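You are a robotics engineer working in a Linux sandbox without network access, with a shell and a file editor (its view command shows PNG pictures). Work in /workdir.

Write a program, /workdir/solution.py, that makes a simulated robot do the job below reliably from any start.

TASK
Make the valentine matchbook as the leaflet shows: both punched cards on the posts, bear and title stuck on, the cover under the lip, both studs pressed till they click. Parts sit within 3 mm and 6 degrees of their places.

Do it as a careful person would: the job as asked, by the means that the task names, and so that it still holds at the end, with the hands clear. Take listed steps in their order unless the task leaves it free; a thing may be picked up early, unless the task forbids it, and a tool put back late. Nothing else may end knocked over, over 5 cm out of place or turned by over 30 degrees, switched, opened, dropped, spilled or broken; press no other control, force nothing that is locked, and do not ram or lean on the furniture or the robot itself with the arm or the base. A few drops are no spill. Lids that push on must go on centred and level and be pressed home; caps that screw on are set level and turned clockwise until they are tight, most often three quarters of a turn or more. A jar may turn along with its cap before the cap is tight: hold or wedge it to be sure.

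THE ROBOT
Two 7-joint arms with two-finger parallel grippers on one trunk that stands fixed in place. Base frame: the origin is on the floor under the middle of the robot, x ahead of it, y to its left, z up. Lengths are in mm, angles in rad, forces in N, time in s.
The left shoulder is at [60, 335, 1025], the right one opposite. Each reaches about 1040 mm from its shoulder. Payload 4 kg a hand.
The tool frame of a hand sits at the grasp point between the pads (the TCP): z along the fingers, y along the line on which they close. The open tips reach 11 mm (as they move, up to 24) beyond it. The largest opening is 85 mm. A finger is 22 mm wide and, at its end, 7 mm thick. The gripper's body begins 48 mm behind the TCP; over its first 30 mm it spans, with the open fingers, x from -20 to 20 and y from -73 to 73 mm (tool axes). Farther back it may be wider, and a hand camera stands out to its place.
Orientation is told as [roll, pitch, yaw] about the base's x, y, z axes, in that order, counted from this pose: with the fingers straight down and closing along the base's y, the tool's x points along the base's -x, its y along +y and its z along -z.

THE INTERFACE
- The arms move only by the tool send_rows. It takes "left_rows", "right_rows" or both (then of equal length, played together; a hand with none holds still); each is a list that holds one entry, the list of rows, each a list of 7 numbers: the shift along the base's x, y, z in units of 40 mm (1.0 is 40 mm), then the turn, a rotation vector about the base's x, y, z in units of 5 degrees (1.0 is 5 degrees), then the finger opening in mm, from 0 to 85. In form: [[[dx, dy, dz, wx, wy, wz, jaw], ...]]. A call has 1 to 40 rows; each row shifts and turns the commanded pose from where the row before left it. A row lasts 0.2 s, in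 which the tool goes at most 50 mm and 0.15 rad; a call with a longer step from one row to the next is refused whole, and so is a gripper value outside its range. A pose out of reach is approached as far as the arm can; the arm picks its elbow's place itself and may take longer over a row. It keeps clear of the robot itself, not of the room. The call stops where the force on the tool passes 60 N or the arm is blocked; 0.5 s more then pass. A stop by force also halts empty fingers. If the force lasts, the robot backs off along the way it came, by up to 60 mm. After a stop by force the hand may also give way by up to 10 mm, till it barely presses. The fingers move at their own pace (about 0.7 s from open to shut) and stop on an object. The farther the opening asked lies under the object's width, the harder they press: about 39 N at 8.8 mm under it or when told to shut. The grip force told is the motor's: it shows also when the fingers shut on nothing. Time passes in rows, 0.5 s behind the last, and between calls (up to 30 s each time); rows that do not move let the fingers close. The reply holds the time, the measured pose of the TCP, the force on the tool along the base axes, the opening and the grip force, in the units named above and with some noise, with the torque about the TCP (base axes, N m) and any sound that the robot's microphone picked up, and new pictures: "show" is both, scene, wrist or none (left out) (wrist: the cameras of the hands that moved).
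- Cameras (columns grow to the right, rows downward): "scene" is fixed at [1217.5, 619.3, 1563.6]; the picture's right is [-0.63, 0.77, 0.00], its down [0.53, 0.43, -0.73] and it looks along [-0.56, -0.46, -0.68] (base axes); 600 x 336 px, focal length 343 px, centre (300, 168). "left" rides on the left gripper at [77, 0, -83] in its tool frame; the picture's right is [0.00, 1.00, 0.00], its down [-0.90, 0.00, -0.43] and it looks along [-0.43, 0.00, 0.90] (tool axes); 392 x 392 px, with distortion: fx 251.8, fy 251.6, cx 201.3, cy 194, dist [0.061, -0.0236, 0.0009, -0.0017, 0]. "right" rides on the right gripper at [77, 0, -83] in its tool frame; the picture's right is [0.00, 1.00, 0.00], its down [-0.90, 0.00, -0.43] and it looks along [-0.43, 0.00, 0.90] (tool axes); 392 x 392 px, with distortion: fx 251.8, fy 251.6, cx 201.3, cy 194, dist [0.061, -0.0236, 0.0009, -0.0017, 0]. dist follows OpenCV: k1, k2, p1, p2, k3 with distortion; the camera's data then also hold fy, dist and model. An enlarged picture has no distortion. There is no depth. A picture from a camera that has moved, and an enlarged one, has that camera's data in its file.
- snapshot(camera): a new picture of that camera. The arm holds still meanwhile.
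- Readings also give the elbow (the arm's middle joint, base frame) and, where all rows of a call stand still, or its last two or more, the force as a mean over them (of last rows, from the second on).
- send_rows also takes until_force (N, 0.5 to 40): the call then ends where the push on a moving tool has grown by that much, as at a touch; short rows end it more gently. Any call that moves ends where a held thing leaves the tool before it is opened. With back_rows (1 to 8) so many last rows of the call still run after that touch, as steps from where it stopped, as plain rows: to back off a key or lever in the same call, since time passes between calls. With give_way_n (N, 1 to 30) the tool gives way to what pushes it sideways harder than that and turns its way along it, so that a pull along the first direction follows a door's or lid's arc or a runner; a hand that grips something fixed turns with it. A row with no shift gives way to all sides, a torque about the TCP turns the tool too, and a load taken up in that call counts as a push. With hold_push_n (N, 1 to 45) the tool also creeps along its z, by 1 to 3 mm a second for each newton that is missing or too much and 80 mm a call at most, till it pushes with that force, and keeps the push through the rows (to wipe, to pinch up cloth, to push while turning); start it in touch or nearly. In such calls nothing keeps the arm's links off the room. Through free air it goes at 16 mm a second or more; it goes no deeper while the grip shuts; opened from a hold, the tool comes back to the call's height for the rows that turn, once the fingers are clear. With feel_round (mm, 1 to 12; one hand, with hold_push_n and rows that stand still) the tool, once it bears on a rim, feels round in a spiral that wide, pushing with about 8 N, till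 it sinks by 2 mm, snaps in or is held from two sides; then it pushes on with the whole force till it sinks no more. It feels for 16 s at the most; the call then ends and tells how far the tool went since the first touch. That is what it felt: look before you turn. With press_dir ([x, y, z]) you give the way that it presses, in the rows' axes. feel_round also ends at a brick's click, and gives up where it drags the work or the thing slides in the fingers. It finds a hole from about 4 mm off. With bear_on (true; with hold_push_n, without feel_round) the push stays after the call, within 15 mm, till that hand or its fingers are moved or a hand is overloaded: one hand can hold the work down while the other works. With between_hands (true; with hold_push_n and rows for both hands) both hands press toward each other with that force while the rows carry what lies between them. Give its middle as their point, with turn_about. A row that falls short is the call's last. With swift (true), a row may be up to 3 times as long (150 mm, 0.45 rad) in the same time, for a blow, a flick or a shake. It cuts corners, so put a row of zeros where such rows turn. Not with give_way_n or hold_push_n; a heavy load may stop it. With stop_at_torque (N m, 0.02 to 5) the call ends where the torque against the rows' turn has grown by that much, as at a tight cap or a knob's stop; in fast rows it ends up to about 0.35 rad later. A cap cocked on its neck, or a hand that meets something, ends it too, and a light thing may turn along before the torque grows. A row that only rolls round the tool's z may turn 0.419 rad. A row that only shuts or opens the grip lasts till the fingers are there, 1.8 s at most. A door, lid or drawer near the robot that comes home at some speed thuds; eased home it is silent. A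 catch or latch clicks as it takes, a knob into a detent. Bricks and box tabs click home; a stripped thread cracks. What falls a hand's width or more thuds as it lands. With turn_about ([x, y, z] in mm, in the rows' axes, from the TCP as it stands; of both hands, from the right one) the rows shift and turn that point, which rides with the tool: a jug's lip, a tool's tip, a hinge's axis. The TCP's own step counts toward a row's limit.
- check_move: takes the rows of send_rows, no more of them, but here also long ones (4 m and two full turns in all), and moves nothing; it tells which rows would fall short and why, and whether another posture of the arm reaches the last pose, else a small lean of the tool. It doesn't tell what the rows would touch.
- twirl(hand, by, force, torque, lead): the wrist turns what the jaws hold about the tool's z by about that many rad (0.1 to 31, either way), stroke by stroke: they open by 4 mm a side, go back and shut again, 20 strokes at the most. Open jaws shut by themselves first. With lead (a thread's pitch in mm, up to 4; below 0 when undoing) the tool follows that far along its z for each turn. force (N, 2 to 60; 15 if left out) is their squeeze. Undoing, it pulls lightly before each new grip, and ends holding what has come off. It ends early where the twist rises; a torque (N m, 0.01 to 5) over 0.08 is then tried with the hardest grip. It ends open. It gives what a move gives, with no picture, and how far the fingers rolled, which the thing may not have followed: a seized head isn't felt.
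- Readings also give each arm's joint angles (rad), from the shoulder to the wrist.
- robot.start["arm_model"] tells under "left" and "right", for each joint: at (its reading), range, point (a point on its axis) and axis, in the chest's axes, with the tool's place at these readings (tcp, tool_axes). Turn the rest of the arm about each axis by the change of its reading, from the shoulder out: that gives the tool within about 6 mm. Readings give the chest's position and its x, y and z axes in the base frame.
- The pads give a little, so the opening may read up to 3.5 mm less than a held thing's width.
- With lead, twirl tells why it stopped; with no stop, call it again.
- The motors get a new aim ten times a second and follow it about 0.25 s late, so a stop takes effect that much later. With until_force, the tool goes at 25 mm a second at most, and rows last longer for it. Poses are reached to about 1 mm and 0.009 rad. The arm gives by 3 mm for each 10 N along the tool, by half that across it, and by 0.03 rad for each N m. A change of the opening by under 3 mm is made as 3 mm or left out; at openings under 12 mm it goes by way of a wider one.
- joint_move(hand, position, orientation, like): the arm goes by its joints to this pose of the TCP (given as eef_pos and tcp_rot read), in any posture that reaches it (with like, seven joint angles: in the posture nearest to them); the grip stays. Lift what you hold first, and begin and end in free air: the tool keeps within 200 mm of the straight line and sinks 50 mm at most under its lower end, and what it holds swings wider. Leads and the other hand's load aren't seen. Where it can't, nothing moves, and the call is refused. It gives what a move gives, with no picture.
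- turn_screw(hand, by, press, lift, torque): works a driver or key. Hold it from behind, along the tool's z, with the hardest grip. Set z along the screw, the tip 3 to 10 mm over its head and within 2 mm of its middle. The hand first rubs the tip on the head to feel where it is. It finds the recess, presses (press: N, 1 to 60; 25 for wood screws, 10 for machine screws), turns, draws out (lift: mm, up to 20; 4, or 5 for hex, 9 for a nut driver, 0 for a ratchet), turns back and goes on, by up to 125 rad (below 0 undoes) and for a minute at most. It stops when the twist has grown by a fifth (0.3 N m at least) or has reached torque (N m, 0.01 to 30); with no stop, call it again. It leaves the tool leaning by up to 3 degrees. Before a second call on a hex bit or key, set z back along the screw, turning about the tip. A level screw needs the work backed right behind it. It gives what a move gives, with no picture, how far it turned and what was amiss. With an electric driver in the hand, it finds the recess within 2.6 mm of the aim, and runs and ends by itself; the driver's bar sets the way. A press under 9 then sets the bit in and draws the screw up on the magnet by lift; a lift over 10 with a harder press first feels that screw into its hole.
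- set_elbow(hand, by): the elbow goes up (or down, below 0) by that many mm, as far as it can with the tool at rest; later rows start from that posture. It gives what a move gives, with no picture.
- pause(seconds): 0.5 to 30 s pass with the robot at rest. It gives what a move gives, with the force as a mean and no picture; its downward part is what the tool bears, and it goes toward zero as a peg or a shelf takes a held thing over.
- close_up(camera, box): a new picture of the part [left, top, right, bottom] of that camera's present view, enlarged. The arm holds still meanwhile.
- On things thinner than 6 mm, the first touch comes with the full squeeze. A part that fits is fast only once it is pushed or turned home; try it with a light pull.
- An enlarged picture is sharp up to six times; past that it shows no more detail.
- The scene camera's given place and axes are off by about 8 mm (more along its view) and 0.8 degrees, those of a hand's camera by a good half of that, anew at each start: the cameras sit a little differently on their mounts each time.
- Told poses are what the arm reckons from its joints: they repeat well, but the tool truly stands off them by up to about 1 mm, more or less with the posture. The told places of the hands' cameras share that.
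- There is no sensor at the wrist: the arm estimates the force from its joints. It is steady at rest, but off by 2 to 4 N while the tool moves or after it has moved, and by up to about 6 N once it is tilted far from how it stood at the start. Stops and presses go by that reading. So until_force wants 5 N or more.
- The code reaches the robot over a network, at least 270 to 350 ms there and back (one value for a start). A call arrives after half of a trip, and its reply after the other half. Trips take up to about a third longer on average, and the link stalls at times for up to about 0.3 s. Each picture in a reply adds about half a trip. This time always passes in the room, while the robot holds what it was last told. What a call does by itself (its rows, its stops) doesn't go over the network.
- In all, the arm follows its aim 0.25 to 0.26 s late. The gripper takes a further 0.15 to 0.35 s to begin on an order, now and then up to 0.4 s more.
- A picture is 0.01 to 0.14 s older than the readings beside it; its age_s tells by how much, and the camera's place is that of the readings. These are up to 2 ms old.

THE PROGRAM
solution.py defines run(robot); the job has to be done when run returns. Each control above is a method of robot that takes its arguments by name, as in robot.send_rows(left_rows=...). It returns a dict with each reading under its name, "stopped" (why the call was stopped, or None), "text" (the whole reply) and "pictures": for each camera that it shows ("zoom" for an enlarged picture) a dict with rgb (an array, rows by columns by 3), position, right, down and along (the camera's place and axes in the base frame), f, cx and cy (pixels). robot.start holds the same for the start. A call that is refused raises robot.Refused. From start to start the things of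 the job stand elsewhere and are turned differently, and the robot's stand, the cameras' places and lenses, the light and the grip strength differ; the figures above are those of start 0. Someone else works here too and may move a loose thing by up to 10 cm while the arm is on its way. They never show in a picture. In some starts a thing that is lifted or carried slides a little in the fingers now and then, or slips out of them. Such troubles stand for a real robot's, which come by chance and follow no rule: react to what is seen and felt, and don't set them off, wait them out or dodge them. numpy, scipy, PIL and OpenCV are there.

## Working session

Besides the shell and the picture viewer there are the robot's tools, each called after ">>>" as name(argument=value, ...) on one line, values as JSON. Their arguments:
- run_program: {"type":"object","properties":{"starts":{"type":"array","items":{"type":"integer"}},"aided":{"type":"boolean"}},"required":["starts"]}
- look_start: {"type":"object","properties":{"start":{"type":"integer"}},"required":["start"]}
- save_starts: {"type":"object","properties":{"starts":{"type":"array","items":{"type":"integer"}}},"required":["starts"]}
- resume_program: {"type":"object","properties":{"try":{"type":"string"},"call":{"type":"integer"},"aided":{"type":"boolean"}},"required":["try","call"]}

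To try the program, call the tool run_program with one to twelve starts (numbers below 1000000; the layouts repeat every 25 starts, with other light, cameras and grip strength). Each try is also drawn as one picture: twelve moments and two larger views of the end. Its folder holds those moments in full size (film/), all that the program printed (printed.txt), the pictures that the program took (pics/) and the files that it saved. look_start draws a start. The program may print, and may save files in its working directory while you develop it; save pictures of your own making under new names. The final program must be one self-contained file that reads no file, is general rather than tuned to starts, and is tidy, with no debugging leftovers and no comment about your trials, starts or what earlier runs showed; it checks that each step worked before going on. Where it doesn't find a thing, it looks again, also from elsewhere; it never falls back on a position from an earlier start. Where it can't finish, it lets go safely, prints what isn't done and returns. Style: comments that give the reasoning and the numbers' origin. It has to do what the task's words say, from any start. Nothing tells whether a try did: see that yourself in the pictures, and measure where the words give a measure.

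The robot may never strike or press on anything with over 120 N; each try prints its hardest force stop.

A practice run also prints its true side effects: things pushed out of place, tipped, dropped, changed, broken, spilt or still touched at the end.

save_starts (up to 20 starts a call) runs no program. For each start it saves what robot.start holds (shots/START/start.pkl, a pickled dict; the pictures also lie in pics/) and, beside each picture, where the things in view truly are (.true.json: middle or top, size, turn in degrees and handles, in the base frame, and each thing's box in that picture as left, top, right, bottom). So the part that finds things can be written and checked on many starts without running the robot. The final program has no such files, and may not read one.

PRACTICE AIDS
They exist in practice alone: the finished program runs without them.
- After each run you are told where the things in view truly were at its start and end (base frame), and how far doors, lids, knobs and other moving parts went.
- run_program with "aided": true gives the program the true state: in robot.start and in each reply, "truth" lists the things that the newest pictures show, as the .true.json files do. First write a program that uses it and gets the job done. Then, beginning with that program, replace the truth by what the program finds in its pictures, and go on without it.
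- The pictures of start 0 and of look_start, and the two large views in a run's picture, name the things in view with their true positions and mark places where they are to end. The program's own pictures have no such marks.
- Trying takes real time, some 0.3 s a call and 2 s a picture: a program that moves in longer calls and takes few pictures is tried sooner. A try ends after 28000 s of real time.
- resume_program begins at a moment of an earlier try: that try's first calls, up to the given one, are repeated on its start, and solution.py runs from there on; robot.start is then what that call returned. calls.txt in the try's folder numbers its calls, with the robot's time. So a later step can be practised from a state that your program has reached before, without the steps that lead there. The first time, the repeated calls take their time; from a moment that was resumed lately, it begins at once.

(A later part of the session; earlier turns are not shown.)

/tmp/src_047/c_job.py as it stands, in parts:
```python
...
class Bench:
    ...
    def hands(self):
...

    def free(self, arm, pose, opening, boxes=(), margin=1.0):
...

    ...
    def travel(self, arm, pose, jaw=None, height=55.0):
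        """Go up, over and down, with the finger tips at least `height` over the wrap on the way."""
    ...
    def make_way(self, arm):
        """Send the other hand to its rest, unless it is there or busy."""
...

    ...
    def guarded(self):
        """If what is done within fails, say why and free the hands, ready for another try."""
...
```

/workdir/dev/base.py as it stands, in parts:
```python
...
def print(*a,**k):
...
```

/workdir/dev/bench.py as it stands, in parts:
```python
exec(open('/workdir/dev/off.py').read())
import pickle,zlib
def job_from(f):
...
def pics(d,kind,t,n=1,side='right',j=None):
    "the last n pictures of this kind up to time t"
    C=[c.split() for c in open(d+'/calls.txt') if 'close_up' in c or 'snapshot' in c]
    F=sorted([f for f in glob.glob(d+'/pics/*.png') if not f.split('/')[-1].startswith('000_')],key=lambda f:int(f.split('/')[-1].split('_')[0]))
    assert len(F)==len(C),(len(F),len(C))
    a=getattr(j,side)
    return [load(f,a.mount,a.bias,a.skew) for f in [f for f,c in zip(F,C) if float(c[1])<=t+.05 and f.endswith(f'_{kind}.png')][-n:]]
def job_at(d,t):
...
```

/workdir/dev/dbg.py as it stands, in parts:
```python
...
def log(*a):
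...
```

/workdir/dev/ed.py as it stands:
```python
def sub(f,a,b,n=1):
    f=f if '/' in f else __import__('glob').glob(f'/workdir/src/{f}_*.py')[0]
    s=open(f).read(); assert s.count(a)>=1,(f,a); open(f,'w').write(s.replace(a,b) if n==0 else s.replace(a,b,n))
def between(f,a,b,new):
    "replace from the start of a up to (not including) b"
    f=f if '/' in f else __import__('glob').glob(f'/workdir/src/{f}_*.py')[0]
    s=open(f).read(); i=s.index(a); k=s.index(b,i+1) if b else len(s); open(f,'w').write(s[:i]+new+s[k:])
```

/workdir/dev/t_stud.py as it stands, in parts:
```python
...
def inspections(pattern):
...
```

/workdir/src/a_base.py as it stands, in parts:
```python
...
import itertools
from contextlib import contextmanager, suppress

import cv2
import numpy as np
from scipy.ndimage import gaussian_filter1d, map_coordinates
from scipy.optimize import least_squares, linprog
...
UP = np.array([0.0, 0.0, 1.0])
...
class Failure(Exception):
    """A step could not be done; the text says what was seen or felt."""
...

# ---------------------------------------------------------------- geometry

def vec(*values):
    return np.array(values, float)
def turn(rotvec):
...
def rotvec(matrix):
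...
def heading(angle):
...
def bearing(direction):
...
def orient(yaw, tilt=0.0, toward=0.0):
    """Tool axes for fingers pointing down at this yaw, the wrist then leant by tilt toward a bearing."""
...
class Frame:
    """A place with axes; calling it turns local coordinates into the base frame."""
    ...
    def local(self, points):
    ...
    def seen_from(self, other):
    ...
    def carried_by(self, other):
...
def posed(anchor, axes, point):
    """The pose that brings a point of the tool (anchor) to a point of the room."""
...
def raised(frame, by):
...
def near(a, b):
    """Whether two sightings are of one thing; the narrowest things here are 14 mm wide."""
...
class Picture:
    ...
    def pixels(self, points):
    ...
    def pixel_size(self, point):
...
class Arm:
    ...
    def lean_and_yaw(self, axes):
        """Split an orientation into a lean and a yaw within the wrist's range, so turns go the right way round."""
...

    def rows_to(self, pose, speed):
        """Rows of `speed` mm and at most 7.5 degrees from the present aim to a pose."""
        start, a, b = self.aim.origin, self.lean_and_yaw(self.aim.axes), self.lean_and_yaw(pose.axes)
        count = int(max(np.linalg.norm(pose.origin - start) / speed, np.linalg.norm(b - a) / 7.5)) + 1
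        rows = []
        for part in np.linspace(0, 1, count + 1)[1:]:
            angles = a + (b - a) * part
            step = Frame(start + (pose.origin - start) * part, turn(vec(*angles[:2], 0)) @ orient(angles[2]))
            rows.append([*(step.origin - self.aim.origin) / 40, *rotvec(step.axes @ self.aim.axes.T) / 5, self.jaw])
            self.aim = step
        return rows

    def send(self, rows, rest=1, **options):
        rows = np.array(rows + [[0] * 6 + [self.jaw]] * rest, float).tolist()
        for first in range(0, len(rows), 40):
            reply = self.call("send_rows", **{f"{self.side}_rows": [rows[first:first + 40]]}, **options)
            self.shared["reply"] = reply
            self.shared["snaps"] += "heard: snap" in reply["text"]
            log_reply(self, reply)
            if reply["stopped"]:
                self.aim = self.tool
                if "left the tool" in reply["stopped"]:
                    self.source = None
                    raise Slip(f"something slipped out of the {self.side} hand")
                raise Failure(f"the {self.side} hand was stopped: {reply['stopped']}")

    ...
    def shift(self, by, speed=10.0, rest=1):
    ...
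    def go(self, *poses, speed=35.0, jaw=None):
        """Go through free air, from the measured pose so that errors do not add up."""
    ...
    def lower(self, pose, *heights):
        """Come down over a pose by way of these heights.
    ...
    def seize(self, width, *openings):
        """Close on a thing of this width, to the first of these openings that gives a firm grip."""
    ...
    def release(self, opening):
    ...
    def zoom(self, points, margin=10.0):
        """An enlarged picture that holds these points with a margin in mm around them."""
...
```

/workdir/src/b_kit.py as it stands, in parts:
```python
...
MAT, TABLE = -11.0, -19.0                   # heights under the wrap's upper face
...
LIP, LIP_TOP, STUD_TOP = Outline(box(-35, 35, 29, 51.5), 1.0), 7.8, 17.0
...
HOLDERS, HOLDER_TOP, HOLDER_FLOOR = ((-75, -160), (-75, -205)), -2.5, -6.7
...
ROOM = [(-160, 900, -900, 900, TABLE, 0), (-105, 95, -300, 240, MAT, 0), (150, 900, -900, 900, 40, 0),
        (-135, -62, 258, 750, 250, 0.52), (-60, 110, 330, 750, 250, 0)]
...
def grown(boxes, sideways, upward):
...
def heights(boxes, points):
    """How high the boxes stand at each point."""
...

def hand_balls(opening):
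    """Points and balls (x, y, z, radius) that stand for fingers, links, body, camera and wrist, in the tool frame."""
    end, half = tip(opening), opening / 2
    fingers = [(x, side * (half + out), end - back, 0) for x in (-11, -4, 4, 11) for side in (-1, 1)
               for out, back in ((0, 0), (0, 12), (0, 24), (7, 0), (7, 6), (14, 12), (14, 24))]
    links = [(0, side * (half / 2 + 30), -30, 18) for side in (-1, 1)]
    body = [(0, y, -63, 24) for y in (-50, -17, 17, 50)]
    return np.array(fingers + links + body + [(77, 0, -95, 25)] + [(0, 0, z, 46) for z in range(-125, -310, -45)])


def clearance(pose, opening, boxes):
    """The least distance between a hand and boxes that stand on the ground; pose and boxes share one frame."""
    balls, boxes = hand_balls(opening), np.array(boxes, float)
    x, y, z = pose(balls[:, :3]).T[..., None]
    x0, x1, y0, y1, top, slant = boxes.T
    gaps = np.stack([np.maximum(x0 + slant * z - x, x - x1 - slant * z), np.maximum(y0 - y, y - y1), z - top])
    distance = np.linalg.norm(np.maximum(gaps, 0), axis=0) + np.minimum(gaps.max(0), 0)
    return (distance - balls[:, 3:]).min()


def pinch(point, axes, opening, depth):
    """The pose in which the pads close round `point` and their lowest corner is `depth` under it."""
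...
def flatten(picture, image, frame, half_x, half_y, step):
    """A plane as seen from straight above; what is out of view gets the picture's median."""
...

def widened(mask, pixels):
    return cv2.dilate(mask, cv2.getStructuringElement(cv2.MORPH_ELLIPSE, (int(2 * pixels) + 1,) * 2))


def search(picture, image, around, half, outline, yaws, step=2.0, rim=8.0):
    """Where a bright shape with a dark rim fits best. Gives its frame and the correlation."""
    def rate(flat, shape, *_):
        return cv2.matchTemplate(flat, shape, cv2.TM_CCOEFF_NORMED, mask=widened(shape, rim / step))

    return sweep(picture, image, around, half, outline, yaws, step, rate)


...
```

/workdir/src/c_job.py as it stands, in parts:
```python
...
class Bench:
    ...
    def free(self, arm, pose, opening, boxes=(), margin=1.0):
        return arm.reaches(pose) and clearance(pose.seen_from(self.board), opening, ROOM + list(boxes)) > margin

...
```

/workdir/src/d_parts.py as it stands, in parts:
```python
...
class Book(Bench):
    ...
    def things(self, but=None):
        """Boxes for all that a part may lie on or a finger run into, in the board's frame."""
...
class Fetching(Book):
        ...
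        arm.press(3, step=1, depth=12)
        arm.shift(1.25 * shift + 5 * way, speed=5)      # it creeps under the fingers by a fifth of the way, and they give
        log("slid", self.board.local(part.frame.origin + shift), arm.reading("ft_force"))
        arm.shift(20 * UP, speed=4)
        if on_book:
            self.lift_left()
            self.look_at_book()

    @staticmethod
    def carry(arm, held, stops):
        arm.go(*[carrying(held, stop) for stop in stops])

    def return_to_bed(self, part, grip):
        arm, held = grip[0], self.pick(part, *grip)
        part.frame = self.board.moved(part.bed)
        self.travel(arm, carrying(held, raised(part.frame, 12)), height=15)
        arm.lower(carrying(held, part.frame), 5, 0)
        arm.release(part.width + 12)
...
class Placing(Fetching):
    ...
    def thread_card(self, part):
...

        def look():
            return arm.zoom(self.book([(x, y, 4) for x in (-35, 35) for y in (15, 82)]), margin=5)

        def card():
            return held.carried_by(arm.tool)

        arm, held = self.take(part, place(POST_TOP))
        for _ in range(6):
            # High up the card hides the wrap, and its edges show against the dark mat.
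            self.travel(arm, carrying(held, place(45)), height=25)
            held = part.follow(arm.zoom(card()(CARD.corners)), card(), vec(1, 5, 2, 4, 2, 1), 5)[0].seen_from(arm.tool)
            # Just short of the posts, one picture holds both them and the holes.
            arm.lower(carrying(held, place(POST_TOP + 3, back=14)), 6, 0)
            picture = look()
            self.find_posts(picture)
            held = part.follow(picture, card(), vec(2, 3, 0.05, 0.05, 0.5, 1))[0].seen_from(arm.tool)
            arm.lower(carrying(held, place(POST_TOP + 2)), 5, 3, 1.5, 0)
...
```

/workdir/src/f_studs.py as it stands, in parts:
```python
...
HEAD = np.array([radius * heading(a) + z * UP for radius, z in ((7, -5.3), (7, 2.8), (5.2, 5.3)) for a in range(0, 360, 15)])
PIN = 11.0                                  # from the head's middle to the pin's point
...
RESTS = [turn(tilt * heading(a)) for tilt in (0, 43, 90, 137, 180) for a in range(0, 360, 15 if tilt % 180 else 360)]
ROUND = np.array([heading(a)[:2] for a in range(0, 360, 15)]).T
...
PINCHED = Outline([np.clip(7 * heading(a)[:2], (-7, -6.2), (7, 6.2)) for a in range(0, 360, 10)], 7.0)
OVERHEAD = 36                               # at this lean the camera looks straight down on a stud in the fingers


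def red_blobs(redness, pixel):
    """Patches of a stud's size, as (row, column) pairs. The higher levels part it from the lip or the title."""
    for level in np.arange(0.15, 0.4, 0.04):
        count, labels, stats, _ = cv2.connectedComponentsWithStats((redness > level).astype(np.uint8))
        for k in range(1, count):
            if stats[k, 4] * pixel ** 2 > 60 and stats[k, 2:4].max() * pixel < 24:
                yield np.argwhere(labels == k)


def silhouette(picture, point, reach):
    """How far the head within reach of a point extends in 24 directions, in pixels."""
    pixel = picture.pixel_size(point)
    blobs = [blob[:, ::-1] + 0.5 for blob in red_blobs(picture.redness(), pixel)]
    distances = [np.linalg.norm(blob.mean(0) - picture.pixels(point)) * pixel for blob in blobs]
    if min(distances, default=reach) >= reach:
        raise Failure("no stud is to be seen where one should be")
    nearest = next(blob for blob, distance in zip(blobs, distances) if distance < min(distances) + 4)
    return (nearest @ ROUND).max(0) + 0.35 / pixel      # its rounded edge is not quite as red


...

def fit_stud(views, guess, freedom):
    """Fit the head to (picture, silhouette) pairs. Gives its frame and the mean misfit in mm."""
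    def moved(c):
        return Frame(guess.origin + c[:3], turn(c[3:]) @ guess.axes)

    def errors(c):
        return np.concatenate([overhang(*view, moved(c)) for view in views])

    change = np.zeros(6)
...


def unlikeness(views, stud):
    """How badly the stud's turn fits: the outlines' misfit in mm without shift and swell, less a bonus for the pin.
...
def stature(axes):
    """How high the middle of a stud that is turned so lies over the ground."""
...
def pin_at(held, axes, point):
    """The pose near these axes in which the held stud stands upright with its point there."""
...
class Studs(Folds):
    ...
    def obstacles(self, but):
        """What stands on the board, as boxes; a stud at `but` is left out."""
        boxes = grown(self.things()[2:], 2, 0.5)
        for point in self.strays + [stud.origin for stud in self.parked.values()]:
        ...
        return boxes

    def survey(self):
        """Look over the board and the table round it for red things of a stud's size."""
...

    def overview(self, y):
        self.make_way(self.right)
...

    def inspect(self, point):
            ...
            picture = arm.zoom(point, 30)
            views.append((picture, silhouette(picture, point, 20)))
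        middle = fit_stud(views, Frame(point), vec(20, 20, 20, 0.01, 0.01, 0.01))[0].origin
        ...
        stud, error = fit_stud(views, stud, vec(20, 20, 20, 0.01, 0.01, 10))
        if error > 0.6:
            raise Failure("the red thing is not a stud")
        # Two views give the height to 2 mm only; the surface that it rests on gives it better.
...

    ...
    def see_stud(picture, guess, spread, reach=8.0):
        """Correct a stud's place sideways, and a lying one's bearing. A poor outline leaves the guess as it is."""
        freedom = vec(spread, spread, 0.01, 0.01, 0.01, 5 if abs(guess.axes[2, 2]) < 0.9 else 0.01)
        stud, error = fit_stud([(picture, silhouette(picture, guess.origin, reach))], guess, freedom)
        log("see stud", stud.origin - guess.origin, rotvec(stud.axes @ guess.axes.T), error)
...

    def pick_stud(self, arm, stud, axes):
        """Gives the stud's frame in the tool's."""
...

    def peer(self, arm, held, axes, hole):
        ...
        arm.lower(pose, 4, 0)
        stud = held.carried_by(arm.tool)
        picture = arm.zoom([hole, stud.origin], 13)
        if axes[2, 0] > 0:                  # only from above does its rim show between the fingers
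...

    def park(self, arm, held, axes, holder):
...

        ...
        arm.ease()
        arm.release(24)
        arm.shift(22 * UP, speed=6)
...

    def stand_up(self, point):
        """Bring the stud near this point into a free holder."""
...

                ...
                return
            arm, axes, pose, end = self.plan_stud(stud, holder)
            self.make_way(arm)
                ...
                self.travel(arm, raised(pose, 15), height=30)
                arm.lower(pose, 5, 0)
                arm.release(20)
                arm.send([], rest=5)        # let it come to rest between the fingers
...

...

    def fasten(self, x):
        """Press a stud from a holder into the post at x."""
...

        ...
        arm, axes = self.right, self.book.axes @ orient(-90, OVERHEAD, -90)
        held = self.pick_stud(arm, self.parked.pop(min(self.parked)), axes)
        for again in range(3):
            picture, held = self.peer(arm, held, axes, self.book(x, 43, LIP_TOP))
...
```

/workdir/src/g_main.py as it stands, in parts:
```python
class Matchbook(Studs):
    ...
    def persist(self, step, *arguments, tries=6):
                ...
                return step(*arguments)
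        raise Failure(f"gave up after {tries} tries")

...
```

View /tmp/m.png

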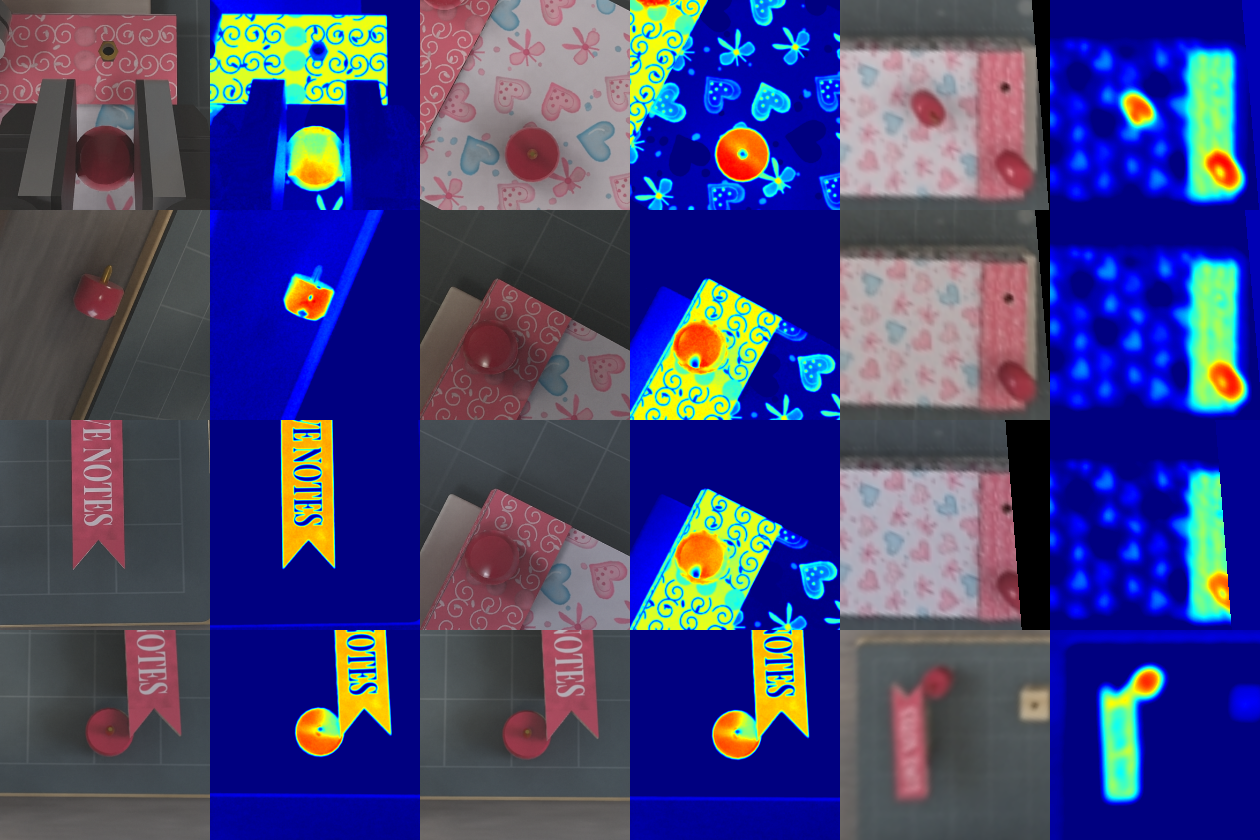

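```bash
cd /workdir; cat > /tmp/e.py <<'P'
import sys; sys.path.insert(0,'/workdir/dev')
from ed import *
between('b','def widened(','def search(','''def widened(mask, pixels):
    return np.float32(cv2.distanceTransform(np.uint8(mask == 0), cv2.DIST_L2, cv2.DIST_MASK_PRECISE) <= pixels + 0.3)


''')
between('f','def red_blobs(','def silhouette(','''def red_blobs(redness, pixel):
    """Patches of a stud's size, as (row, column) pairs.

    Red print that touches a stud is cut off where it is under 5 mm wide, or else by a higher level.
    """
    for level in (0.15, 0.21, 0.27, 0.33):
        count, cores = cv2.connectedComponents(np.uint8(widened(redness <= level, 2.4 / pixel) == 0))
        for k in range(1, count):
            blob = np.argwhere(widened(cores == k, 3.7 / pixel) * redness > level)
            if (len(blob) * pixel ** 2 > 80 and np.ptp(blob, axis=0).max() * pixel < 24
                    and np.percentile(redness[tuple(blob.T)], 75) > level + 0.04):
                yield blob


''')
between('f','    def survey(','    def overview(','''    def settled(self):
        """Where the studs are that need no more looking for."""
        return [stud.origin for stud in self.parked.values()] + [self.book(x, 43, STUD_TOP - 5) for x in self.fastened]

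    def survey(self):
        """Look over the board and the table round it for red things of a stud's size."""
        found = []
        for y in (-190, 70):
            picture = self.overview(y)
            plane, eye = self.board.moved((-15, y, -2)), picture.eye.origin
            redness = flatten(picture, picture.redness(), plane, 150, 150, 1.0)
            for blob in red_blobs(redness, 1.0):
                low = plane(*blob.mean(0) - 150, 0)
                high = low + (eye - low) * 14 / (eye - low)[2]      # on the book it lies that much higher
                on_book = np.all(np.abs(self.book.local(high)[:2]) < (35, 53))
                found.append((np.percentile(redness[tuple(blob.T)], 75), high if on_book else low))
        points = [point for strength, point in sorted(found, key=lambda entry: -entry[0]) if strength > 0.24]
        self.parked = {spot: stud for spot, stud in self.parked.items() if any(near(stud.origin, p) for p in points)}
        self.strays = []
        for point in points:
            if not any(near(point, other) for other in self.settled() + self.strays):
                self.strays.append(point)
        log("strays", *[self.board.local(p) for p in self.strays])

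''')
sub('f','''        if error > 0.6:
            raise Failure("the red thing is not a stud")''','''        if error > 0.6 or any(near(middle, other) for other in self.settled()):
            raise Failure("the red thing is not a loose stud")''')
P
python3 /tmp/e.py; sed -i 's/float(c\[1\])<=t+.05/float(c[1])<=t+.7/' dev/bench.py; cat > /tmp/t.py <<'P'
exec(open('/workdir/dev/t_stud.py').read())
_log=log
import time
for d in sorted(glob.glob('/workdir/runs/04[79]_*')):
    L=open(d+'/log.txt').read().split('\n'); seen=set()
    for l in L:
        m=re.match(r'([\d.]+) strays(.*)',l)
        if not m: continue
        t=float(m.group(1)); key=tuple(int(float(v)/20) for v in re.findall(r'\[(.*?),',m.group(2)))
        if key in seen or len(seen)>3: continue
        seen.add(key); j=job_at(d,t); P=pics(d,'right',t,2,j=j); j.parked={}; j.fastened=[]
        j.overview=lambda y:P[y>0]; log=lambda *a:None; t0=time.time(); j.survey()
        print(d[-9:],t,'old',[[int(float(v)) for v in q] for q in re.findall(r'\[(.*?), (.*?),',m.group(2))],'new',[j.board.local(p)[:2].astype(int).tolist() for p in j.strays])
print(time.time()-t0)
P
python3 /tmp/t.py
```

```text
7_start26 100.4 old [[-50, 82], [84, -24]] new [[-50, 81], [84, -26]]
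7_start26 200.0 old [] new [[-71, -206], [-72, -160]]
7_start27 103.0 old [[-119, -279], [85, -115]] new [[-119, -279], [86, -115]]
7_start27 163.7 old [[-130, -233]] new [[-72, -161], [-130, -233]]
7_start27 231.1 old [] new [[-72, -161], [-69, -205]]
7_start27 767.1 old [[-70, -181]] new [[23, 46], [-70, -181]]
7_start29 104.1 old [[-102, -104], [83, -63]] new [[-102, -104], [83, -63]]
7_start29 206.6 old [] new [[-72, -161], [-72, -206]]
7_start33 116.2 old [[99, 94], [88, -246]] new [[99, 93], [88, -246]]
7_start33 292.0 old [] new [[-72, -161], [-73, -205]]
7_start34 100.0 old [[-115, 83], [-116, -229]] new [[-115, 83], [-116, -229]]
7_start34 199.7 old [] new [[-73, -204], [-72, -158]]
7_start35 103.0 old [[-96, 84], [-26, 129]] new [[-97, 83], [-26, 129]]
7_start35 200.8 old [] new [[-71, -206], [-71, -161], [-72, -267]]
7_start36 100.4 old [[-80, 14], [80, -59]] new [[-80, 14], [80, -59]]
7_start36 181.4 old [[-86, -254]] new [[-72, -160], [-86, -254]]
7_start36 363.7 old [] new [[-72, -160], [-72, -206]]
7_start43 113.0 old [[-103, -182], [-59, 75]] new [[-103, -182], [-59, 75]]
7_start43 174.0 old [[-77, -10]] new [[-74, -160], [-77, -8]]
7_start43 264.1 old [] new [[-74, -160], [-73, -205]]
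9_start12 127.2 old [[-54, 21], [70, -59], [-74, -266]] new [[-54, 20], [70, -59]]
9_start12 228.3 old [[-43, -27], [-75, -267]] new [[-71, -160], [-43, -26]]
9_start12 332.6 old [[-74, -266]] new [[-71, -160], [-71, -205]]
9_start12 789.7 old [[2, 11], [1, -4], [-74, -266]] new [[21, 44], [-7, 2]]
9_start19 132.4 old [[-56, -71], [-17, -161], [-75, -267]] new [[-56, -71], [-17, -161]]
9_start19 228.6 old [[-69, -189], [-75, -267]] new [[-72, -159], [-68, -189]]
9_start19 347.3 old [[-75, -266]] new [[-72, -206], [-71, -159]]
9_start19 748.1 old [[-38, -90], [-71, -159]] new [[-38, -90], [-71, -159]]
49_start2 122.3 old [[-119, -279], [87, -115], [-75, -266]] new [[-119, -279], [86, -115]]
49_start2 222.0 old [[-134, -200]] new [[-134, -200], [-71, -160], [-75, -267]]
49_start2 285.2 old [] new [[-71, -205], [-72, -160], [-75, -267]]
49_start2 738.9 old [[33, 41], [-63, -78]] new [[22, 45], [-63, -79]]
9_start36 120.5 old [[-79, 15], [80, -59], [-75, -267]] new [[-80, 13], [80, -60]]
9_start36 169.7 old [[-53, -132], [-75, -267], [46, -145]] new [[-53, -132], [46, -145]]
9_start36 284.4 old [[-75, -267], [46, -145]] new [[-72, -160], [46, -145]]
49_start5 121.4 old [[-76, 0], [-50, -136], [-75, -267]] new [[-77, 0], [-50, -136]]
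49_start5 225.2 old [[-75, -189], [-74, -267]] new [[-70, -160], [-75, -190]]
49_start5 322.9 old [[-75, -267]] new [[-70, -205], [-71, -160]]
49_start5 759.0 old [[32, 42], [-64, -128], [-74, -267]] new [[21, 45], [-64, -128]]
49_start9 123.0 old [[-114, 83], [-116, -229], [-75, -267]] new [[-114, 83], [-116, -229]]
49_start9 228.4 old [[-56, -143], [-75, -266]] new [[-71, -160], [-56, -143]]
49_start9 290.1 old [[-56, -143]] new [[-71, -160], [-56, -143]]
0.07361340522766113
```

```bash
cd /workdir; cat > dev/t_insp.py <<'P'
exec(open('/workdir/dev/t_stud.py').read())
_log=log; log=lambda *a:None
import sys
C=[c for c in inspections(sys.argv[1])]
d='/workdir/runs/049_start12'; j=job_at(d,800); C.append(('cover',800,j,j.board(-9,2,12),-UP,pics(d,'zoom',800,2,j=j)))
last=None; o=[]
for d,t,j,p,ax,P in C:
    if last is not None and np.linalg.norm(p-last)<3: continue
    last=p
    try: views=[(q,silhouette(q,p,20)) for q in P]
    except Failure as e: print(d,t,e); continue
    middle = fit_stud(views, Frame(p), vec(20, 20, 20, 0.01, 0.01, 0.01))[0].origin
    R={}
    for axes in RESTS:
        k=int(round(np.degrees(np.arccos(np.clip(axes[2,2],-1,1))))); u=unlikeness(views,Frame(middle,axes))
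        if k not in R or u<R[k][0]: R[k]=(u,axes)
    k=min(R,key=lambda k:R[k][0]); stud,err=fit_stud(views,Frame(middle,R[k][1]),vec(20,20,20,.01,.01,10))
    s=sorted(v[0] for v in R.values()); old=int(round(np.degrees(np.arccos(ax[2]))))
    o.append(f"{d[-2:]} {k}{'' if abs(old-k)<3 else '!'+str(old)} m{s[1]-s[0]:.2f} e{err:.2f} g{j.board.local(stud.origin)[2]-stature(stud.axes):.0f}")
for i in range(0,len(o),6): print(' | '.join(o[i:i+6]))
P
python3 dev/t_insp.py '04[79]_*'
```

```text
47_start27 174.1 no stud is to be seen where one should be
47_start27 777.1 no stud is to be seen where one should be
47_start27 1102.0 no stud is to be seen where one should be
47_start27 1369.9 no stud is to be seen where one should be
26 0 m0.05 e0.14 g-11 | 26 0 m0.05 e0.16 g-11 | 27 0 m0.05 e0.22 g-11 | 27 43!90 m0.01 e1.34 g-11 | 27 43!90 m0.10 e1.57 g-18 | 29 0 m0.06 e0.13 g-11
29 0 m0.06 e0.16 g-11 | 33 180 m0.06 e0.13 g-19 | 33 180 m0.06 e0.13 g-11 | 33 0 m0.05 e0.19 g-11 | 34 0 m0.05 e0.14 g-19 | 34 0 m0.06 e0.17 g-19
35 0 m0.06 e0.13 g-11 | 35 0 m0.05 e0.18 g-11 | 36 0 m0.06 e0.14 g-11 | 36 0 m0.06 e0.18 g-12 | 36 180 m0.04 e0.35 g-11 | 36 180 m0.06 e0.15 g-11
43 0 m0.05 e0.15 g-12 | 43 43!90 m0.10 e1.03 g-16 | 43 0!90 m0.01 e0.67 g-17 | 12 0 m0.06 e0.12 g-11 | 12 0 m0.05 e0.17 g-11 | 12 0 m0.06 e0.13 g-8
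12 180 m0.05 e0.20 g-10 | 12 43!90 m0.02 e0.97 g-16 | 12 0 m0.05 e0.15 g-7 | 12 43!0 m0.05 e3.36 g13 | 19 0 m0.07 e0.15 g-11 | 19 0 m0.06 e0.17 g-11
19 0 m0.06 e0.15 g-8 | 19 180 m0.05 e0.25 g-10 | 19 43!90 m0.04 e0.71 g-16 | 19 0 m0.06 e0.15 g-7 | 19 0 m0.07 e0.14 g-8 | 19 180 m0.06 e0.15 g-11
19 43!90 m0.04 e1.03 g-19 | 19 0 m0.06 e0.16 g-7 | 19 0 m0.07 e0.13 g-7 | t2 0 m0.06 e0.16 g-19 | t2 0 m0.06 e0.15 g-10 | t2 0 m0.06 e0.14 g-7
t2 0 m0.06 e0.20 g-24 | t2 0 m0.05 e0.19 g-7 | t2 0 m0.01 e2.71 g9 | t2 0!90 m0.05 e0.71 g-16 | t2 43!90 m0.03 e1.37 g-31 | t2 43!0 m0.04 e3.57 g17
t2 137!90 m0.02 e1.34 g-28 | t2 0 m0.03 e3.63 g14 | t2 137!90 m0.04 e1.33 g-29 | t2 0 m0.02 e3.17 g10 | t2 137!90 m0.03 e1.36 g-28 | t2 90!0 m0.02 e3.51 g15
t2 137!90 m0.03 e1.33 g-28 | t2 90!0 m0.05 e2.34 g11 | t2 43!90 m0.05 e1.35 g-31 | t2 0 m0.05 e2.85 g9 | t2 137!90 m0.03 e1.37 g-29 | t2 0 m0.03 e3.20 g9
t2 137!90 m0.03 e1.33 g-29 | t2 0 m0.04 e3.10 g10 | t2 137!90 m0.04 e1.33 g-28 | t2 43!0 m0.01 e2.56 g11 | t2 137!90 m0.02 e1.36 g-28 | t2 0 m0.03 e3.13 g10
t2 43!90 m0.03 e1.37 g-31 | t2 0 m0.05 e3.11 g9 | t2 43!90 m0.03 e1.36 g-31 | t2 0 m0.04 e2.93 g10 | t2 137!90 m0.03 e1.34 g-29 | t2 0 m0.01 e2.07 g9
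t2 137!90 m0.03 e1.39 g-29 | t2 0 m0.01 e3.17 g10 | t2 137!90 m0.03 e1.32 g-28 | 36 0 m0.06 e0.14 g-12 | 36 180 m0.06 e0.17 g-11 | 36 90 m0.01 e0.76 g-15
36 0 m0.06 e0.18 g-8 | 36 43!90 m0.00 e1.01 g-16 | t5 0 m0.06 e0.15 g-11 | t5 0 m0.06 e0.16 g-11 | t5 0 m0.06 e0.16 g-7 | t5 137 m0.07 e0.22 g-12
t5 43!90 m0.06 e1.04 g-18 | t5 0 m0.06 e0.16 g-7 | t5 0 m0.03 e3.17 g11 | t5 43!90 m0.01 e1.08 g-16 | t5 90!0 m0.01 e3.20 g15 | t9 0 m0.04 e0.14 g-19
t9 0 m0.06 e0.17 g-19 | t9 0 m0.06 e0.20 g-7 | t9 180 m0.06 e0.17 g-11 | er 43!180 m0.03 e0.46 g5
```

```bash
cd /workdir; cat > /tmp/e.py <<'P'
import sys; sys.path.insert(0,'/workdir/dev')
from ed import *
between('f','def red_blobs(','def fit_stud(','''def red_blobs(redness, pixel):
    """Patches of a stud's size, as (row, column) pairs, cut out in several ways.

    Red print that touches a stud is parted from it by a higher level, or trimmed off where it is under 5 mm wide.
    """
    for level, trim in itertools.product((0.15, 0.21, 0.27, 0.33), (0, 2.4 / pixel)):
        _, cores, stats, _ = cv2.connectedComponentsWithStats(np.uint8(widened(redness <= level, trim) == 0))
        for k in np.flatnonzero(stats[:, 4] * pixel ** 2 > 15):
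            blob = np.argwhere(widened(cores == k, 1.5 * trim) * redness > level)
            if (len(blob) * pixel ** 2 > 80 and np.ptp(blob, axis=0).max() * pixel < 24
                    and np.percentile(redness[tuple(blob.T)], 75) > level + 0.04):
                yield blob


def overhang(picture, extent, stud):
    """By how many mm the head at this frame sticks out of a silhouette, in each direction."""
    return ((picture.pixels(stud(HEAD)) @ ROUND).max(0) - extent) * picture.pixel_size(stud.origin)


def silhouette(picture, point, reach, turns):
    """How far the head near a point extends in 24 directions, in pixels: the red patch that fits one of the turns best."""
    pixel, rated = picture.pixel_size(point), []
    models = np.array([overhang(picture, 0, Frame(point, axes)) for axes in turns])
    for blob in red_blobs(picture.redness(), pixel):
        extent = ((blob[:, ::-1] + 0.5) @ ROUND).max(0) + 0.35 / pixel      # its rounded edge is not quite as red
        shifts = (models - extent * pixel) @ ROUND.T / 12
        errors, distance = np.abs(models - extent * pixel - shifts @ ROUND).mean(1), np.linalg.norm(shifts[0])
        if distance < reach:
            rated.append((errors.min() + 0.02 * distance, extent))
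    if not rated:
        raise Failure("no stud is to be seen where one should be")
    return min(rated, key=lambda entry: entry[0])[1]


''')
sub('f','silhouette(picture, point, 20)','silhouette(picture, point, 20, RESTS)')
sub('f','silhouette(picture, guess.origin, reach)','silhouette(picture, guess.origin, reach, [guess.axes])')
sub('/workdir/dev/t_insp.py','silhouette(q,p,20)','silhouette(q,p,20,RESTS)')
sub('/workdir/dev/t_insp.py',"if last is not None and np.linalg.norm(p-last)<3: continue\n    last=p","if any(np.linalg.norm(p-q)<3 for q in last or []): continue\n    last=((last or [])+[p])[-3:]")
P
python3 /tmp/e.py; time python3 dev/t_insp.py '04[79]_*'
```

```text
26 0 m0.05 e0.23 g-11 | 26 0 m0.05 e0.25 g-12 | 27 0 m0.05 e0.33 g-11 | 27 43!0 m0.08 e0.30 g-19 | 27 137!0 m0.10 e0.38 g-12 | 27 43!90 m0.09 e0.21 g-11
27 43!0 m0.10 e0.21 g-11 | 27 43!90 m0.10 e0.24 g-3 | 27 90 m0.21 e0.20 g-11 | 29 0 m0.06 e0.13 g-11 | 29 0 m0.05 e0.32 g-12 | 33 180 m0.06 e0.14 g-19
33 180 m0.06 e0.10 g-11 | 33 0 m0.04 e0.42 g-12 | 34 0 m0.04 e0.39 g-20 | 34 0 m0.04 e0.41 g-20 | 35 0 m0.06 e0.11 g-11 | 35 0 m0.04 e0.36 g-12
36 0 m0.06 e0.32 g-12 | 36 0 m0.03 e0.41 g-12 | 36 180 m0.07 e0.20 g-11 | 36 180 m0.06 e0.14 g-11 | 43 0 m0.04 e0.39 g-12 | 43 90 m0.25 e0.19 g-11
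43 90 m0.25 e0.20 g-11 | 12 0 m0.05 e0.30 g-12 | 12 0 m0.04 e0.37 g-11 | 12 0 m0.05 e0.33 g-8 | 12 180 m0.05 e0.11 g-10 | 12 90 m0.24 e0.16 g-11
12 0 m0.05 e0.16 g-7 | 12 0 m0.06 e0.22 g3 | 19 0 m0.05 e0.34 g-11 | 19 0 m0.04 e0.40 g-12 | 19 0 m0.05 e0.42 g-8 | 19 180 m0.06 e0.20 g-10
19 90 m0.13 e0.18 g-11 | 19 0 m0.05 e0.31 g-8 | 19 0 m0.05 e0.41 g-8 | 19 180 m0.06 e0.14 g-11 | 19 90 m0.17 e0.15 g-11 | 19 0 m0.05 e0.40 g-8
19 0 m0.05 e0.43 g-8 | t2 0 m0.06 e0.15 g-19 | t2 0 m0.05 e0.35 g-11 | t2 0 m0.03 e0.34 g-7 | t2 0 m0.05 e0.30 g-24 | t2 0 m0.05 e0.37 g-7
t2 0 m0.06 e0.20 g3 | t2 90 m0.20 e0.18 g-11 | t2 90 m0.27 e0.14 g-19 | 36 0 m0.05 e0.33 g-12 | 36 180 m0.06 e0.16 g-11 | 36 90 m0.26 e0.18 g-12
36 0 m0.05 e0.40 g-8 | 36 90 m0.11 e0.34 g-12 | t5 0 m0.05 e0.33 g-11 | t5 0 m0.04 e0.39 g-11 | t5 0 m0.04 e0.35 g-7 | t5 137 m0.07 e0.20 g-12
t5 90 m0.26 e0.15 g-11 | t5 0 m0.04 e0.34 g-8 | t5 0 m0.07 e0.42 g2 | t5 90 m0.07 e0.15 g-11 | t9 0 m0.04 e0.37 g-20 | t9 0 m0.05 e0.41 g-20
t9 0 m0.04 e0.37 g-8 | t9 180 m0.06 e0.16 g-11 | er 180 m0.06 e0.42 g7
real	0m31.205s
user	0m34.349s
sys	0m1.612s
```

```bash
cd /workdir; cat > /tmp/e.py <<'P'
import sys; sys.path.insert(0,'/workdir/dev')
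from ed import *
sub('f','''    return min(rated, key=lambda entry: entry[0])[1]
''','''    best = min(rating for rating, _ in rated)
    return next(extent for rating, extent in rated if rating < best + 0.15)     # in doubt, the one that is least cut
''')
# --- carrying
between('a','    def rows_to(','    def send(','''    def between(self, start, goal, speed):
        """Poses from one to another, at steps of `speed` mm and at most 7.5 degrees."""
        a, b = self.lean_and_yaw(start.axes), self.lean_and_yaw(goal.axes)
        count = int(max(np.linalg.norm(goal.origin - start.origin) / speed, np.linalg.norm(b - a) / 7.5)) + 1
        return [Frame(origin, turn(vec(*angles[:2], 0)) @ orient(angles[2]))
                for origin, angles in zip(np.linspace(start.origin, goal.origin, count + 1), np.linspace(a, b, count + 1))]

    def rows_to(self, pose, speed):
        rows = []
        for step in self.between(self.aim, pose, speed)[1:]:
            rows.append([*(step.origin - self.aim.origin) / 40, *rotvec(step.axes @ self.aim.axes.T) / 5, self.jaw])
            self.aim = step
        return rows

''')
sub('a','from scipy.ndimage import gaussian_filter1d, map_coordinates','from scipy.ndimage import gaussian_filter1d, map_coordinates, maximum_filter1d')
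sub('a','''

# ---------------------------------------------------------------- geometry''','''

class GiveUp(Exception):
    """Trying again has not helped."""


# ---------------------------------------------------------------- geometry''')
sub('g','raise Failure(f"gave up after {tries} tries")','raise GiveUp(f"gave up after {tries} tries")')
sub('b','''def clearance(pose, opening, boxes):
    """The least distance between a hand and boxes that stand on the ground; pose and boxes share one frame."""
    balls, boxes = hand_balls(opening), np.array(boxes, float)
    x, y, z = pose(balls[:, :3]).T[..., None]
    x0, x1, y0, y1, top, slant = boxes.T
''','''def clearance(pose, balls, boxes):
    """The least distance between a hand and boxes that stand on the ground; pose and boxes share one frame."""
    x, y, z = pose(balls[:, :3]).T[..., None]
    x0, x1, y0, y1, top, slant = np.transpose(boxes)
''')
sub('b','def hand_balls(','@cache\ndef hand_balls(')
sub('a','from contextlib import contextmanager, suppress\n','from contextlib import contextmanager, suppress\nfrom functools import cache\n')
sub('c','clearance(pose.seen_from(self.board), opening, ROOM + list(boxes))','clearance(pose.seen_from(self.board), hand_balls(opening), ROOM + list(boxes))')
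sub('f','grown(self.things()[2:], 2, 0.5)','grown(self.things()[2:], 1, 0.5)')
between('f','    @staticmethod\n    def stud_grip','    @staticmethod\n    def see_stud','''    def stud_grips(self, stud, parking):
        """Yaw, lean and depth of a grip, and the dip: by how much less the hand leans when it puts the stud down.

        The hand turns a stud by a quarter turn at most, as it goes from leaning 60 degrees one way to 35 the other.
        """
        tilt, head = np.degrees(np.arccos(np.clip(stud.axes[2, 2], -1, 1))), bearing(stud.axes[:, 2])
        deep = min(4.5 if tilt < 20 else 5.5, stature(stud.axes) - 1.5)     # to the head's rim, but off the ground
        if tilt < 20:
            yield from ((yaw, lean, deep, 0) for lean in (OVERHEAD, 15, 50) for yaw in self.yaws())
        elif tilt < 160:
            dip, leans = (tilt, (60, 40, 20, -35, -20)) if parking else (tilt - 90, (0, 20, -20, 40, -35, 60))
            yield from ((head + 90 - 90 * way, lean, deep, way * dip) for lean in leans for way in (1, -1)
                        if -36 < lean - way * dip < 61)
        elif not parking:
            yield from ((yaw, 60, deep, 90) for yaw in self.yaws())
        if not parking:                     # in a tight spot any grip will do to get it out
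            yaws = sorted(head + np.arange(0, 360, 15), key=lambda yaw: abs((yaw - head + 45) % 90 - 45))
            yield from ((yaw, lean, depth, 0) for depth in (deep, 2, 0.5) for yaw in yaws for lean in (0, 27, -27, 40))

    def yaws(self):
        return [self.board.yaw - 90 + a for a in sorted(range(-180, 180, 15), key=abs)]

    def stud_moves(self, stud, holder):
        """Free moves (arm, grip, pose and stud's frame at the end): into a holder, else onto the open mat."""
        def fits(pose):
            return all(self.free(arm, raised(pose, up), opening, boxes, 0.5) for up, opening in ((0, 14), (0, JAW), (22, JAW)))

        boxes = self.obstacles(stud.origin)
        for (yaw, lean, depth, dip), arm in itertools.product(self.stud_grips(stud, holder is not None), self.hands()):
            grip = pinch(stud.origin, orient(yaw, lean, yaw), 14, depth)
            held = stud.seen_from(grip)
            height = MAT + stature(orient(0, lean - dip) @ held.axes)
            ends = [holder(0, 0, 8)] if holder else [self.board(-68, y, height) for y in (-70, -10, 50)]
            for end, end_yaw in itertools.product(ends, self.yaws()) if fits(grip) else ():
                pose = posed(held.origin, orient(end_yaw, lean - dip, end_yaw), end)
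                lowest = self.board.local(pose(hand_balls(JAW)[:, :3]))[:, 2].min()
                pose = raised(pose, max(0, MAT + 1.5 - lowest))
                if fits(pose):
                    yield arm, grip, pose, Frame(end, pose.axes @ held.axes)

    def plan_stud(self, stud, holder):
        """A move into the holder, else one after which there is such a move, else any into the open."""
        to_the_mat = list(itertools.islice(self.stud_moves(stud, None), 60))
        for move in itertools.chain(self.stud_moves(stud, holder),
                                    (move for move in to_the_mat if any(self.stud_moves(move[3], holder))), to_the_mat):
            log("plan", move[0].side, move[0].lean_and_yaw(move[1].axes), move[0].lean_and_yaw(move[2].axes), self.board.local(move[3].origin))
            return move
        raise Failure("no hand can take the stud as it lies")

''')
sub('f','OVERHEAD = 36 ','JAW = 22                                    # the opening in which a stud is taken or left\nOVERHEAD = 36 ')
between('f','    def pick_stud(','        stud = held.carried_by(arm.tool)\n        picture','''    def pick_stud(self, arm, stud, grip):
        """Gives the stud's frame in the tool's."""
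        self.travel(arm, raised(grip, 22), jaw=JAW, height=30)
        seen = self.see_stud(arm.zoom(stud.origin, 22), stud, 5)
        arm.lower(grip.seen_from(stud).carried_by(seen), 8, 3, 0)
        held = seen.seen_from(arm.tool)
        held.origin[1] = 0                  # the fingers bring it to the middle
        arm.seize(14.5, 0)                  # 14 mm across, 16 from top to point
        arm.shift(7 * UP, speed=4)
        return held

    def ferry(self, arm, held, goal):
        """Carry a stud slowly and as low as the things on the board allow, so that it stays near if it falls."""
        def lift(pose):
            return next((up for up in range(0, 60, 2) if clearance(raised(pose, up).seen_from(self.board), balls, boxes) > 4), 60)

        start, goal = (Frame(pose(held.origin), pose.axes) for pose in (arm.tool, goal))
        balls, boxes = np.vstack([hand_balls(14), [*held.origin, PIN]]), ROOM + self.obstacles(start.origin)
        poses = [posed(held.origin, step.axes, step.origin) for step in arm.between(start, goal, 10)]
        lifts = maximum_filter1d([lift(pose) for pose in poses], 5)         # the arm lags by a row or two
        arm.go(*map(raised, poses, lifts), speed=12)

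    def peer(self, arm, held, axes, hole):
        """Hold the stud short of a hole so that one picture shows both. Gives it and the stud's frame in the tool's."""
        pose = pin_at(held, axes, hole - 24 * heading(bearing(axes[:, 0])) + 5 * UP)
        self.ferry(arm, held, pose)
        arm.lower(pose, 3, 0)
''')
sub('f','arm.release(24)','arm.release(JAW)',0)
between('f','            arm, axes, pose, end = self.plan_stud','                arm.lower(pose, 5, 0)','''            arm, grip, pose, end = self.plan_stud(stud, holder)
            self.make_way(arm)
            held = self.pick_stud(arm, stud, grip)
            if near(end.origin, holder.origin):
                self.park(arm, held, pose.axes, holder)
            else:
                self.ferry(arm, held, pose)
''')
sub('f','arm.release(20)','arm.release(JAW)')
between('f','''        for _ in range(6):
            self.survey()''','    def fasten','''        failures = 0
        self.survey(0)
        while len(self.parked) < count:
            if failures == 8:
                raise GiveUp("a stud cannot be found or stood up")
            before = len(self.parked)
            with self.guarded():
                if self.strays:
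                    self.stand_up(self.strays[failures // 2 % len(self.strays)])
            self.survey((0, 0, -50, 50)[failures % 4])
            failures += len(self.parked) <= before

''')
sub('f','''    def survey(self):
        """Look over the board and the table round it for red things of a stud's size."""
        found = []
        for y in (-190, 70):''','''    def survey(self, shift):
        """Look over the board and the table round it for red things of a stud's size; `shift` varies the views."""
        found = []
        for y in (shift - 190, shift + 70):''')
sub('f','''        held = self.pick_stud(arm, self.parked.pop(min(self.parked)), axes)
''','''        stud = self.parked.pop(min(self.parked))
        held = self.pick_stud(arm, stud, pinch(stud.origin, axes, 14, 4.5))
''')
P
python3 /tmp/e.py; python3 dev/t_insp.py '047_*' | tail -3; cat > dev/mc_stud.py <<'P'
exec(open('/workdir/dev/bench.py').read())
import time,sys
log=lambda *a:None
rng=np.random.default_rng(0)
def blocked(j,s,boxes):
    P=j.board.local(s(np.vstack([HEAD,-PIN*UP,-8*UP]))); return (P[:,2]<heights(boxes,P)-.3).any()
for f,right_only in (('047_start26/s*parked.st',0),('047_start29/s*folded.st',1),('047_start34/s*stud1.st',0)):
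    j=job_from(glob.glob('/workdir/runs/'+f)[0]); j.strays=[]; j.left.busy=bool(right_only)
    j.parked.pop(HOLDERS[1],None) if 'stud1' not in f else j.parked.clear()
    holder=j.board.moved((*HOLDERS[1],HOLDER_TOP)); boxes=j.things()+[(x-7,x+7,y-7,y+7,10,0) for x,y in j.parked]
    n=bad=0; T=[]; kinds={}
    while n<150:
        p=vec(rng.uniform(-150,110),rng.uniform(-290,200),0); tilt=rng.choice([0,43,90,90,90,137,180,180]); ax=turn(tilt*heading(rng.uniform(0,360)))
        def at(p): return Frame(j.board(p[0],p[1],heights(boxes,p[None])[0]+stature(ax)),ax)
        s=at(p)
        if blocked(j,s,boxes): continue
        if tilt==90 and rng.random()<.7:
            way=np.cross(ax[:,2],UP)*.5
            for _ in range(160):
                q=Frame(s.origin+way,ax)
                if blocked(j,q,boxes): break
                s=q; l=j.board.local(s.origin)
                if heights(boxes,l[None])[0]<l[2]-8 and not blocked(j,at(l),boxes): s=at(l)
            l=j.board.local(s.origin)
            if l[0]<-150 or l[0]>125 or heights(boxes,l[None])[0]<l[2]-8: continue
        n+=1; t0=time.time()
        try:
            arm,grip,pose,end=j.plan_stud(s,holder); h=s.seen_from(grip)
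            k='holder' if near(end.origin,holder.origin) else 'mat' if abs(end.axes[2,2])<.1 and abs(h.axes[1,2])<.1 else 'any'
            k+='' if j.board.local(s.origin)[2]-j.board.local(grip(hand_balls(14)[:,:3]))[:,2].min()>2.5 else '-shallow'
            kinds[k]=kinds.get(k,0)+1
        except Failure: bad+=1; print('  none',j.board.local(s.origin).round().tolist(),tilt,int(bearing(ax[:,2])))
        T.append(time.time()-t0)
    print(f,'bad',bad,kinds,'time',np.percentile(T,[50,90,100]).round(1))
P
time python3 dev/mc_stud.py
```

```text
33 180 m0.06 e0.13 g-11 | 33 0 m0.05 e0.19 g-11 | 34 0 m0.05 e0.13 g-19 | 34 0 m0.06 e0.16 g-19 | 35 0 m0.06 e0.12 g-11 | 35 0 m0.05 e0.18 g-11
36 0 m0.06 e0.13 g-11 | 36 0 m0.06 e0.18 g-12 | 36 180 m0.07 e0.20 g-11 | 36 180 m0.06 e0.14 g-11 | 43 0 m0.05 e0.15 g-12 | 43 90 m0.25 e0.19 g-11
43 90 m0.25 e0.20 g-11 | er 180 m0.06 e0.36 g7
  none [27.0, 130.0, -4.0] 90 -177
  none [-1.0, -264.0, -4.0] 90 16
047_start26/s*parked.st bad 2 {'holder': 42, 'mat': 71, 'any': 29, 'any-shallow': 6} time [0.  0.1 0.1]
  none [43.0, -45.0, -4.0] 90 -132
  none [39.0, -56.0, -4.0] 90 -127
  none [43.0, -30.0, -6.0] 180 113
  none [-43.0, -26.0, -4.0] 90 68
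  none [-44.0, 21.0, -4.0] 90 104
  none [-44.0, 43.0, -4.0] 90 114
047_start29/s*folded.st bad 6 {'holder': 41, 'mat': 75, 'any': 25, 'any-shallow': 3} time [0.  0.1 0.1]
  none [-38.0, -64.0, -4.0] 90 31
  none [-49.0, 4.0, -4.0] 90 -95
  none [-44.0, -11.0, -4.0] 90 -53
  none [-45.0, 37.0, -4.0] 90 24
  none [-45.0, 46.0, -4.0] 90 -29
  none [10.0, 195.0, -4.0] 90 153
047_start34/s*stud1.st bad 6 {'holder': 44, 'mat': 71, 'any': 28, 'any-shallow': 1} time [0.  0.1 0.1]
real	0m24.128s
user	0m24.260s
sys	0m0.056s
```

```bash
cd /workdir; cat > /tmp/e.py <<'P'
import sys; sys.path.insert(0,'/workdir/dev')
from ed import *
between('f','    def stud_grips(','    def yaws(','''    def stud_grips(self, stud, parking):
        """Poses in which to pinch a stud, each with the hand's lean when it puts the stud down.

        The hand turns a stud by a quarter turn at most, as it goes from leaning 60 degrees one way to 35 the other.
        """
        def grip(yaw, lean, dip=0, depth=None, aside=0):
            depth = depth or min(4.5 if tilt < 20 else 5.5, stature(stud.axes) - 1.5)   # to the head's rim, but off the ground
            return pinch(stud.origin + aside * heading(yaw), orient(yaw, lean, yaw), 14, depth), lean - dip

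        tilt, head = np.degrees(np.arccos(np.clip(stud.axes[2, 2], -1, 1))), bearing(stud.axes[:, 2])
        if tilt < 20:
            yield from (grip(yaw, lean) for lean in (OVERHEAD, 15, 50) for yaw in self.yaws())
        elif tilt < 160:
            dip, leans = (tilt, (60, 40, 20, -35, -20)) if parking else (tilt - 90, (0, 20, -20, 40, -35, 60))
            yield from (grip(head + 90 - 90 * way, lean, way * dip) for lean in leans for way in (1, -1)
                        if -36 < lean - way * dip < 61)
        elif not parking:
            yield from (grip(yaw, 60, 90) for yaw in self.yaws())
        if not parking:                     # in a tight spot any grip will do to get it out, best a square one
            yaws = sorted(head + np.arange(0, 360, 10), key=lambda yaw: abs((yaw - head + 45) % 90 - 45))
            yield from (grip(yaw, lean, 0, depth, aside) for depth in (None, 2, 0.5) for yaw in yaws
                        for lean, aside in ((0, 0), (27, 0), (-27, 0), (40, 0), (0, 8), (0, -8)))

''')
between('f','        for (yaw, lean, depth, dip), arm in','            ends = [holder','''        for (grip, lean), arm in itertools.product(self.stud_grips(stud, holder is not None), self.hands()):
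            held = stud.seen_from(grip)
            height = MAT + stature(orient(0, lean) @ held.axes)
''')
sub('f','orient(end_yaw, lean - dip, end_yaw)','orient(end_yaw, lean, end_yaw)')
P
python3 /tmp/e.py;  python3 dev/mc_stud.py
```

```text
047_start26/s*parked.st bad 0 {'holder': 42, 'mat': 71, 'any': 37} time [0.1 0.1 0.2]
  none [43.0, -30.0, -6.0] 180 113
047_start29/s*folded.st bad 1 {'holder': 41, 'mat': 78, 'any': 30} time [0.1 0.1 0.1]
  none [-38.0, -64.0, -4.0] 90 31
047_start34/s*stud1.st bad 1 {'holder': 44, 'mat': 72, 'any': 33} time [0.1 0.1 0.2]
```

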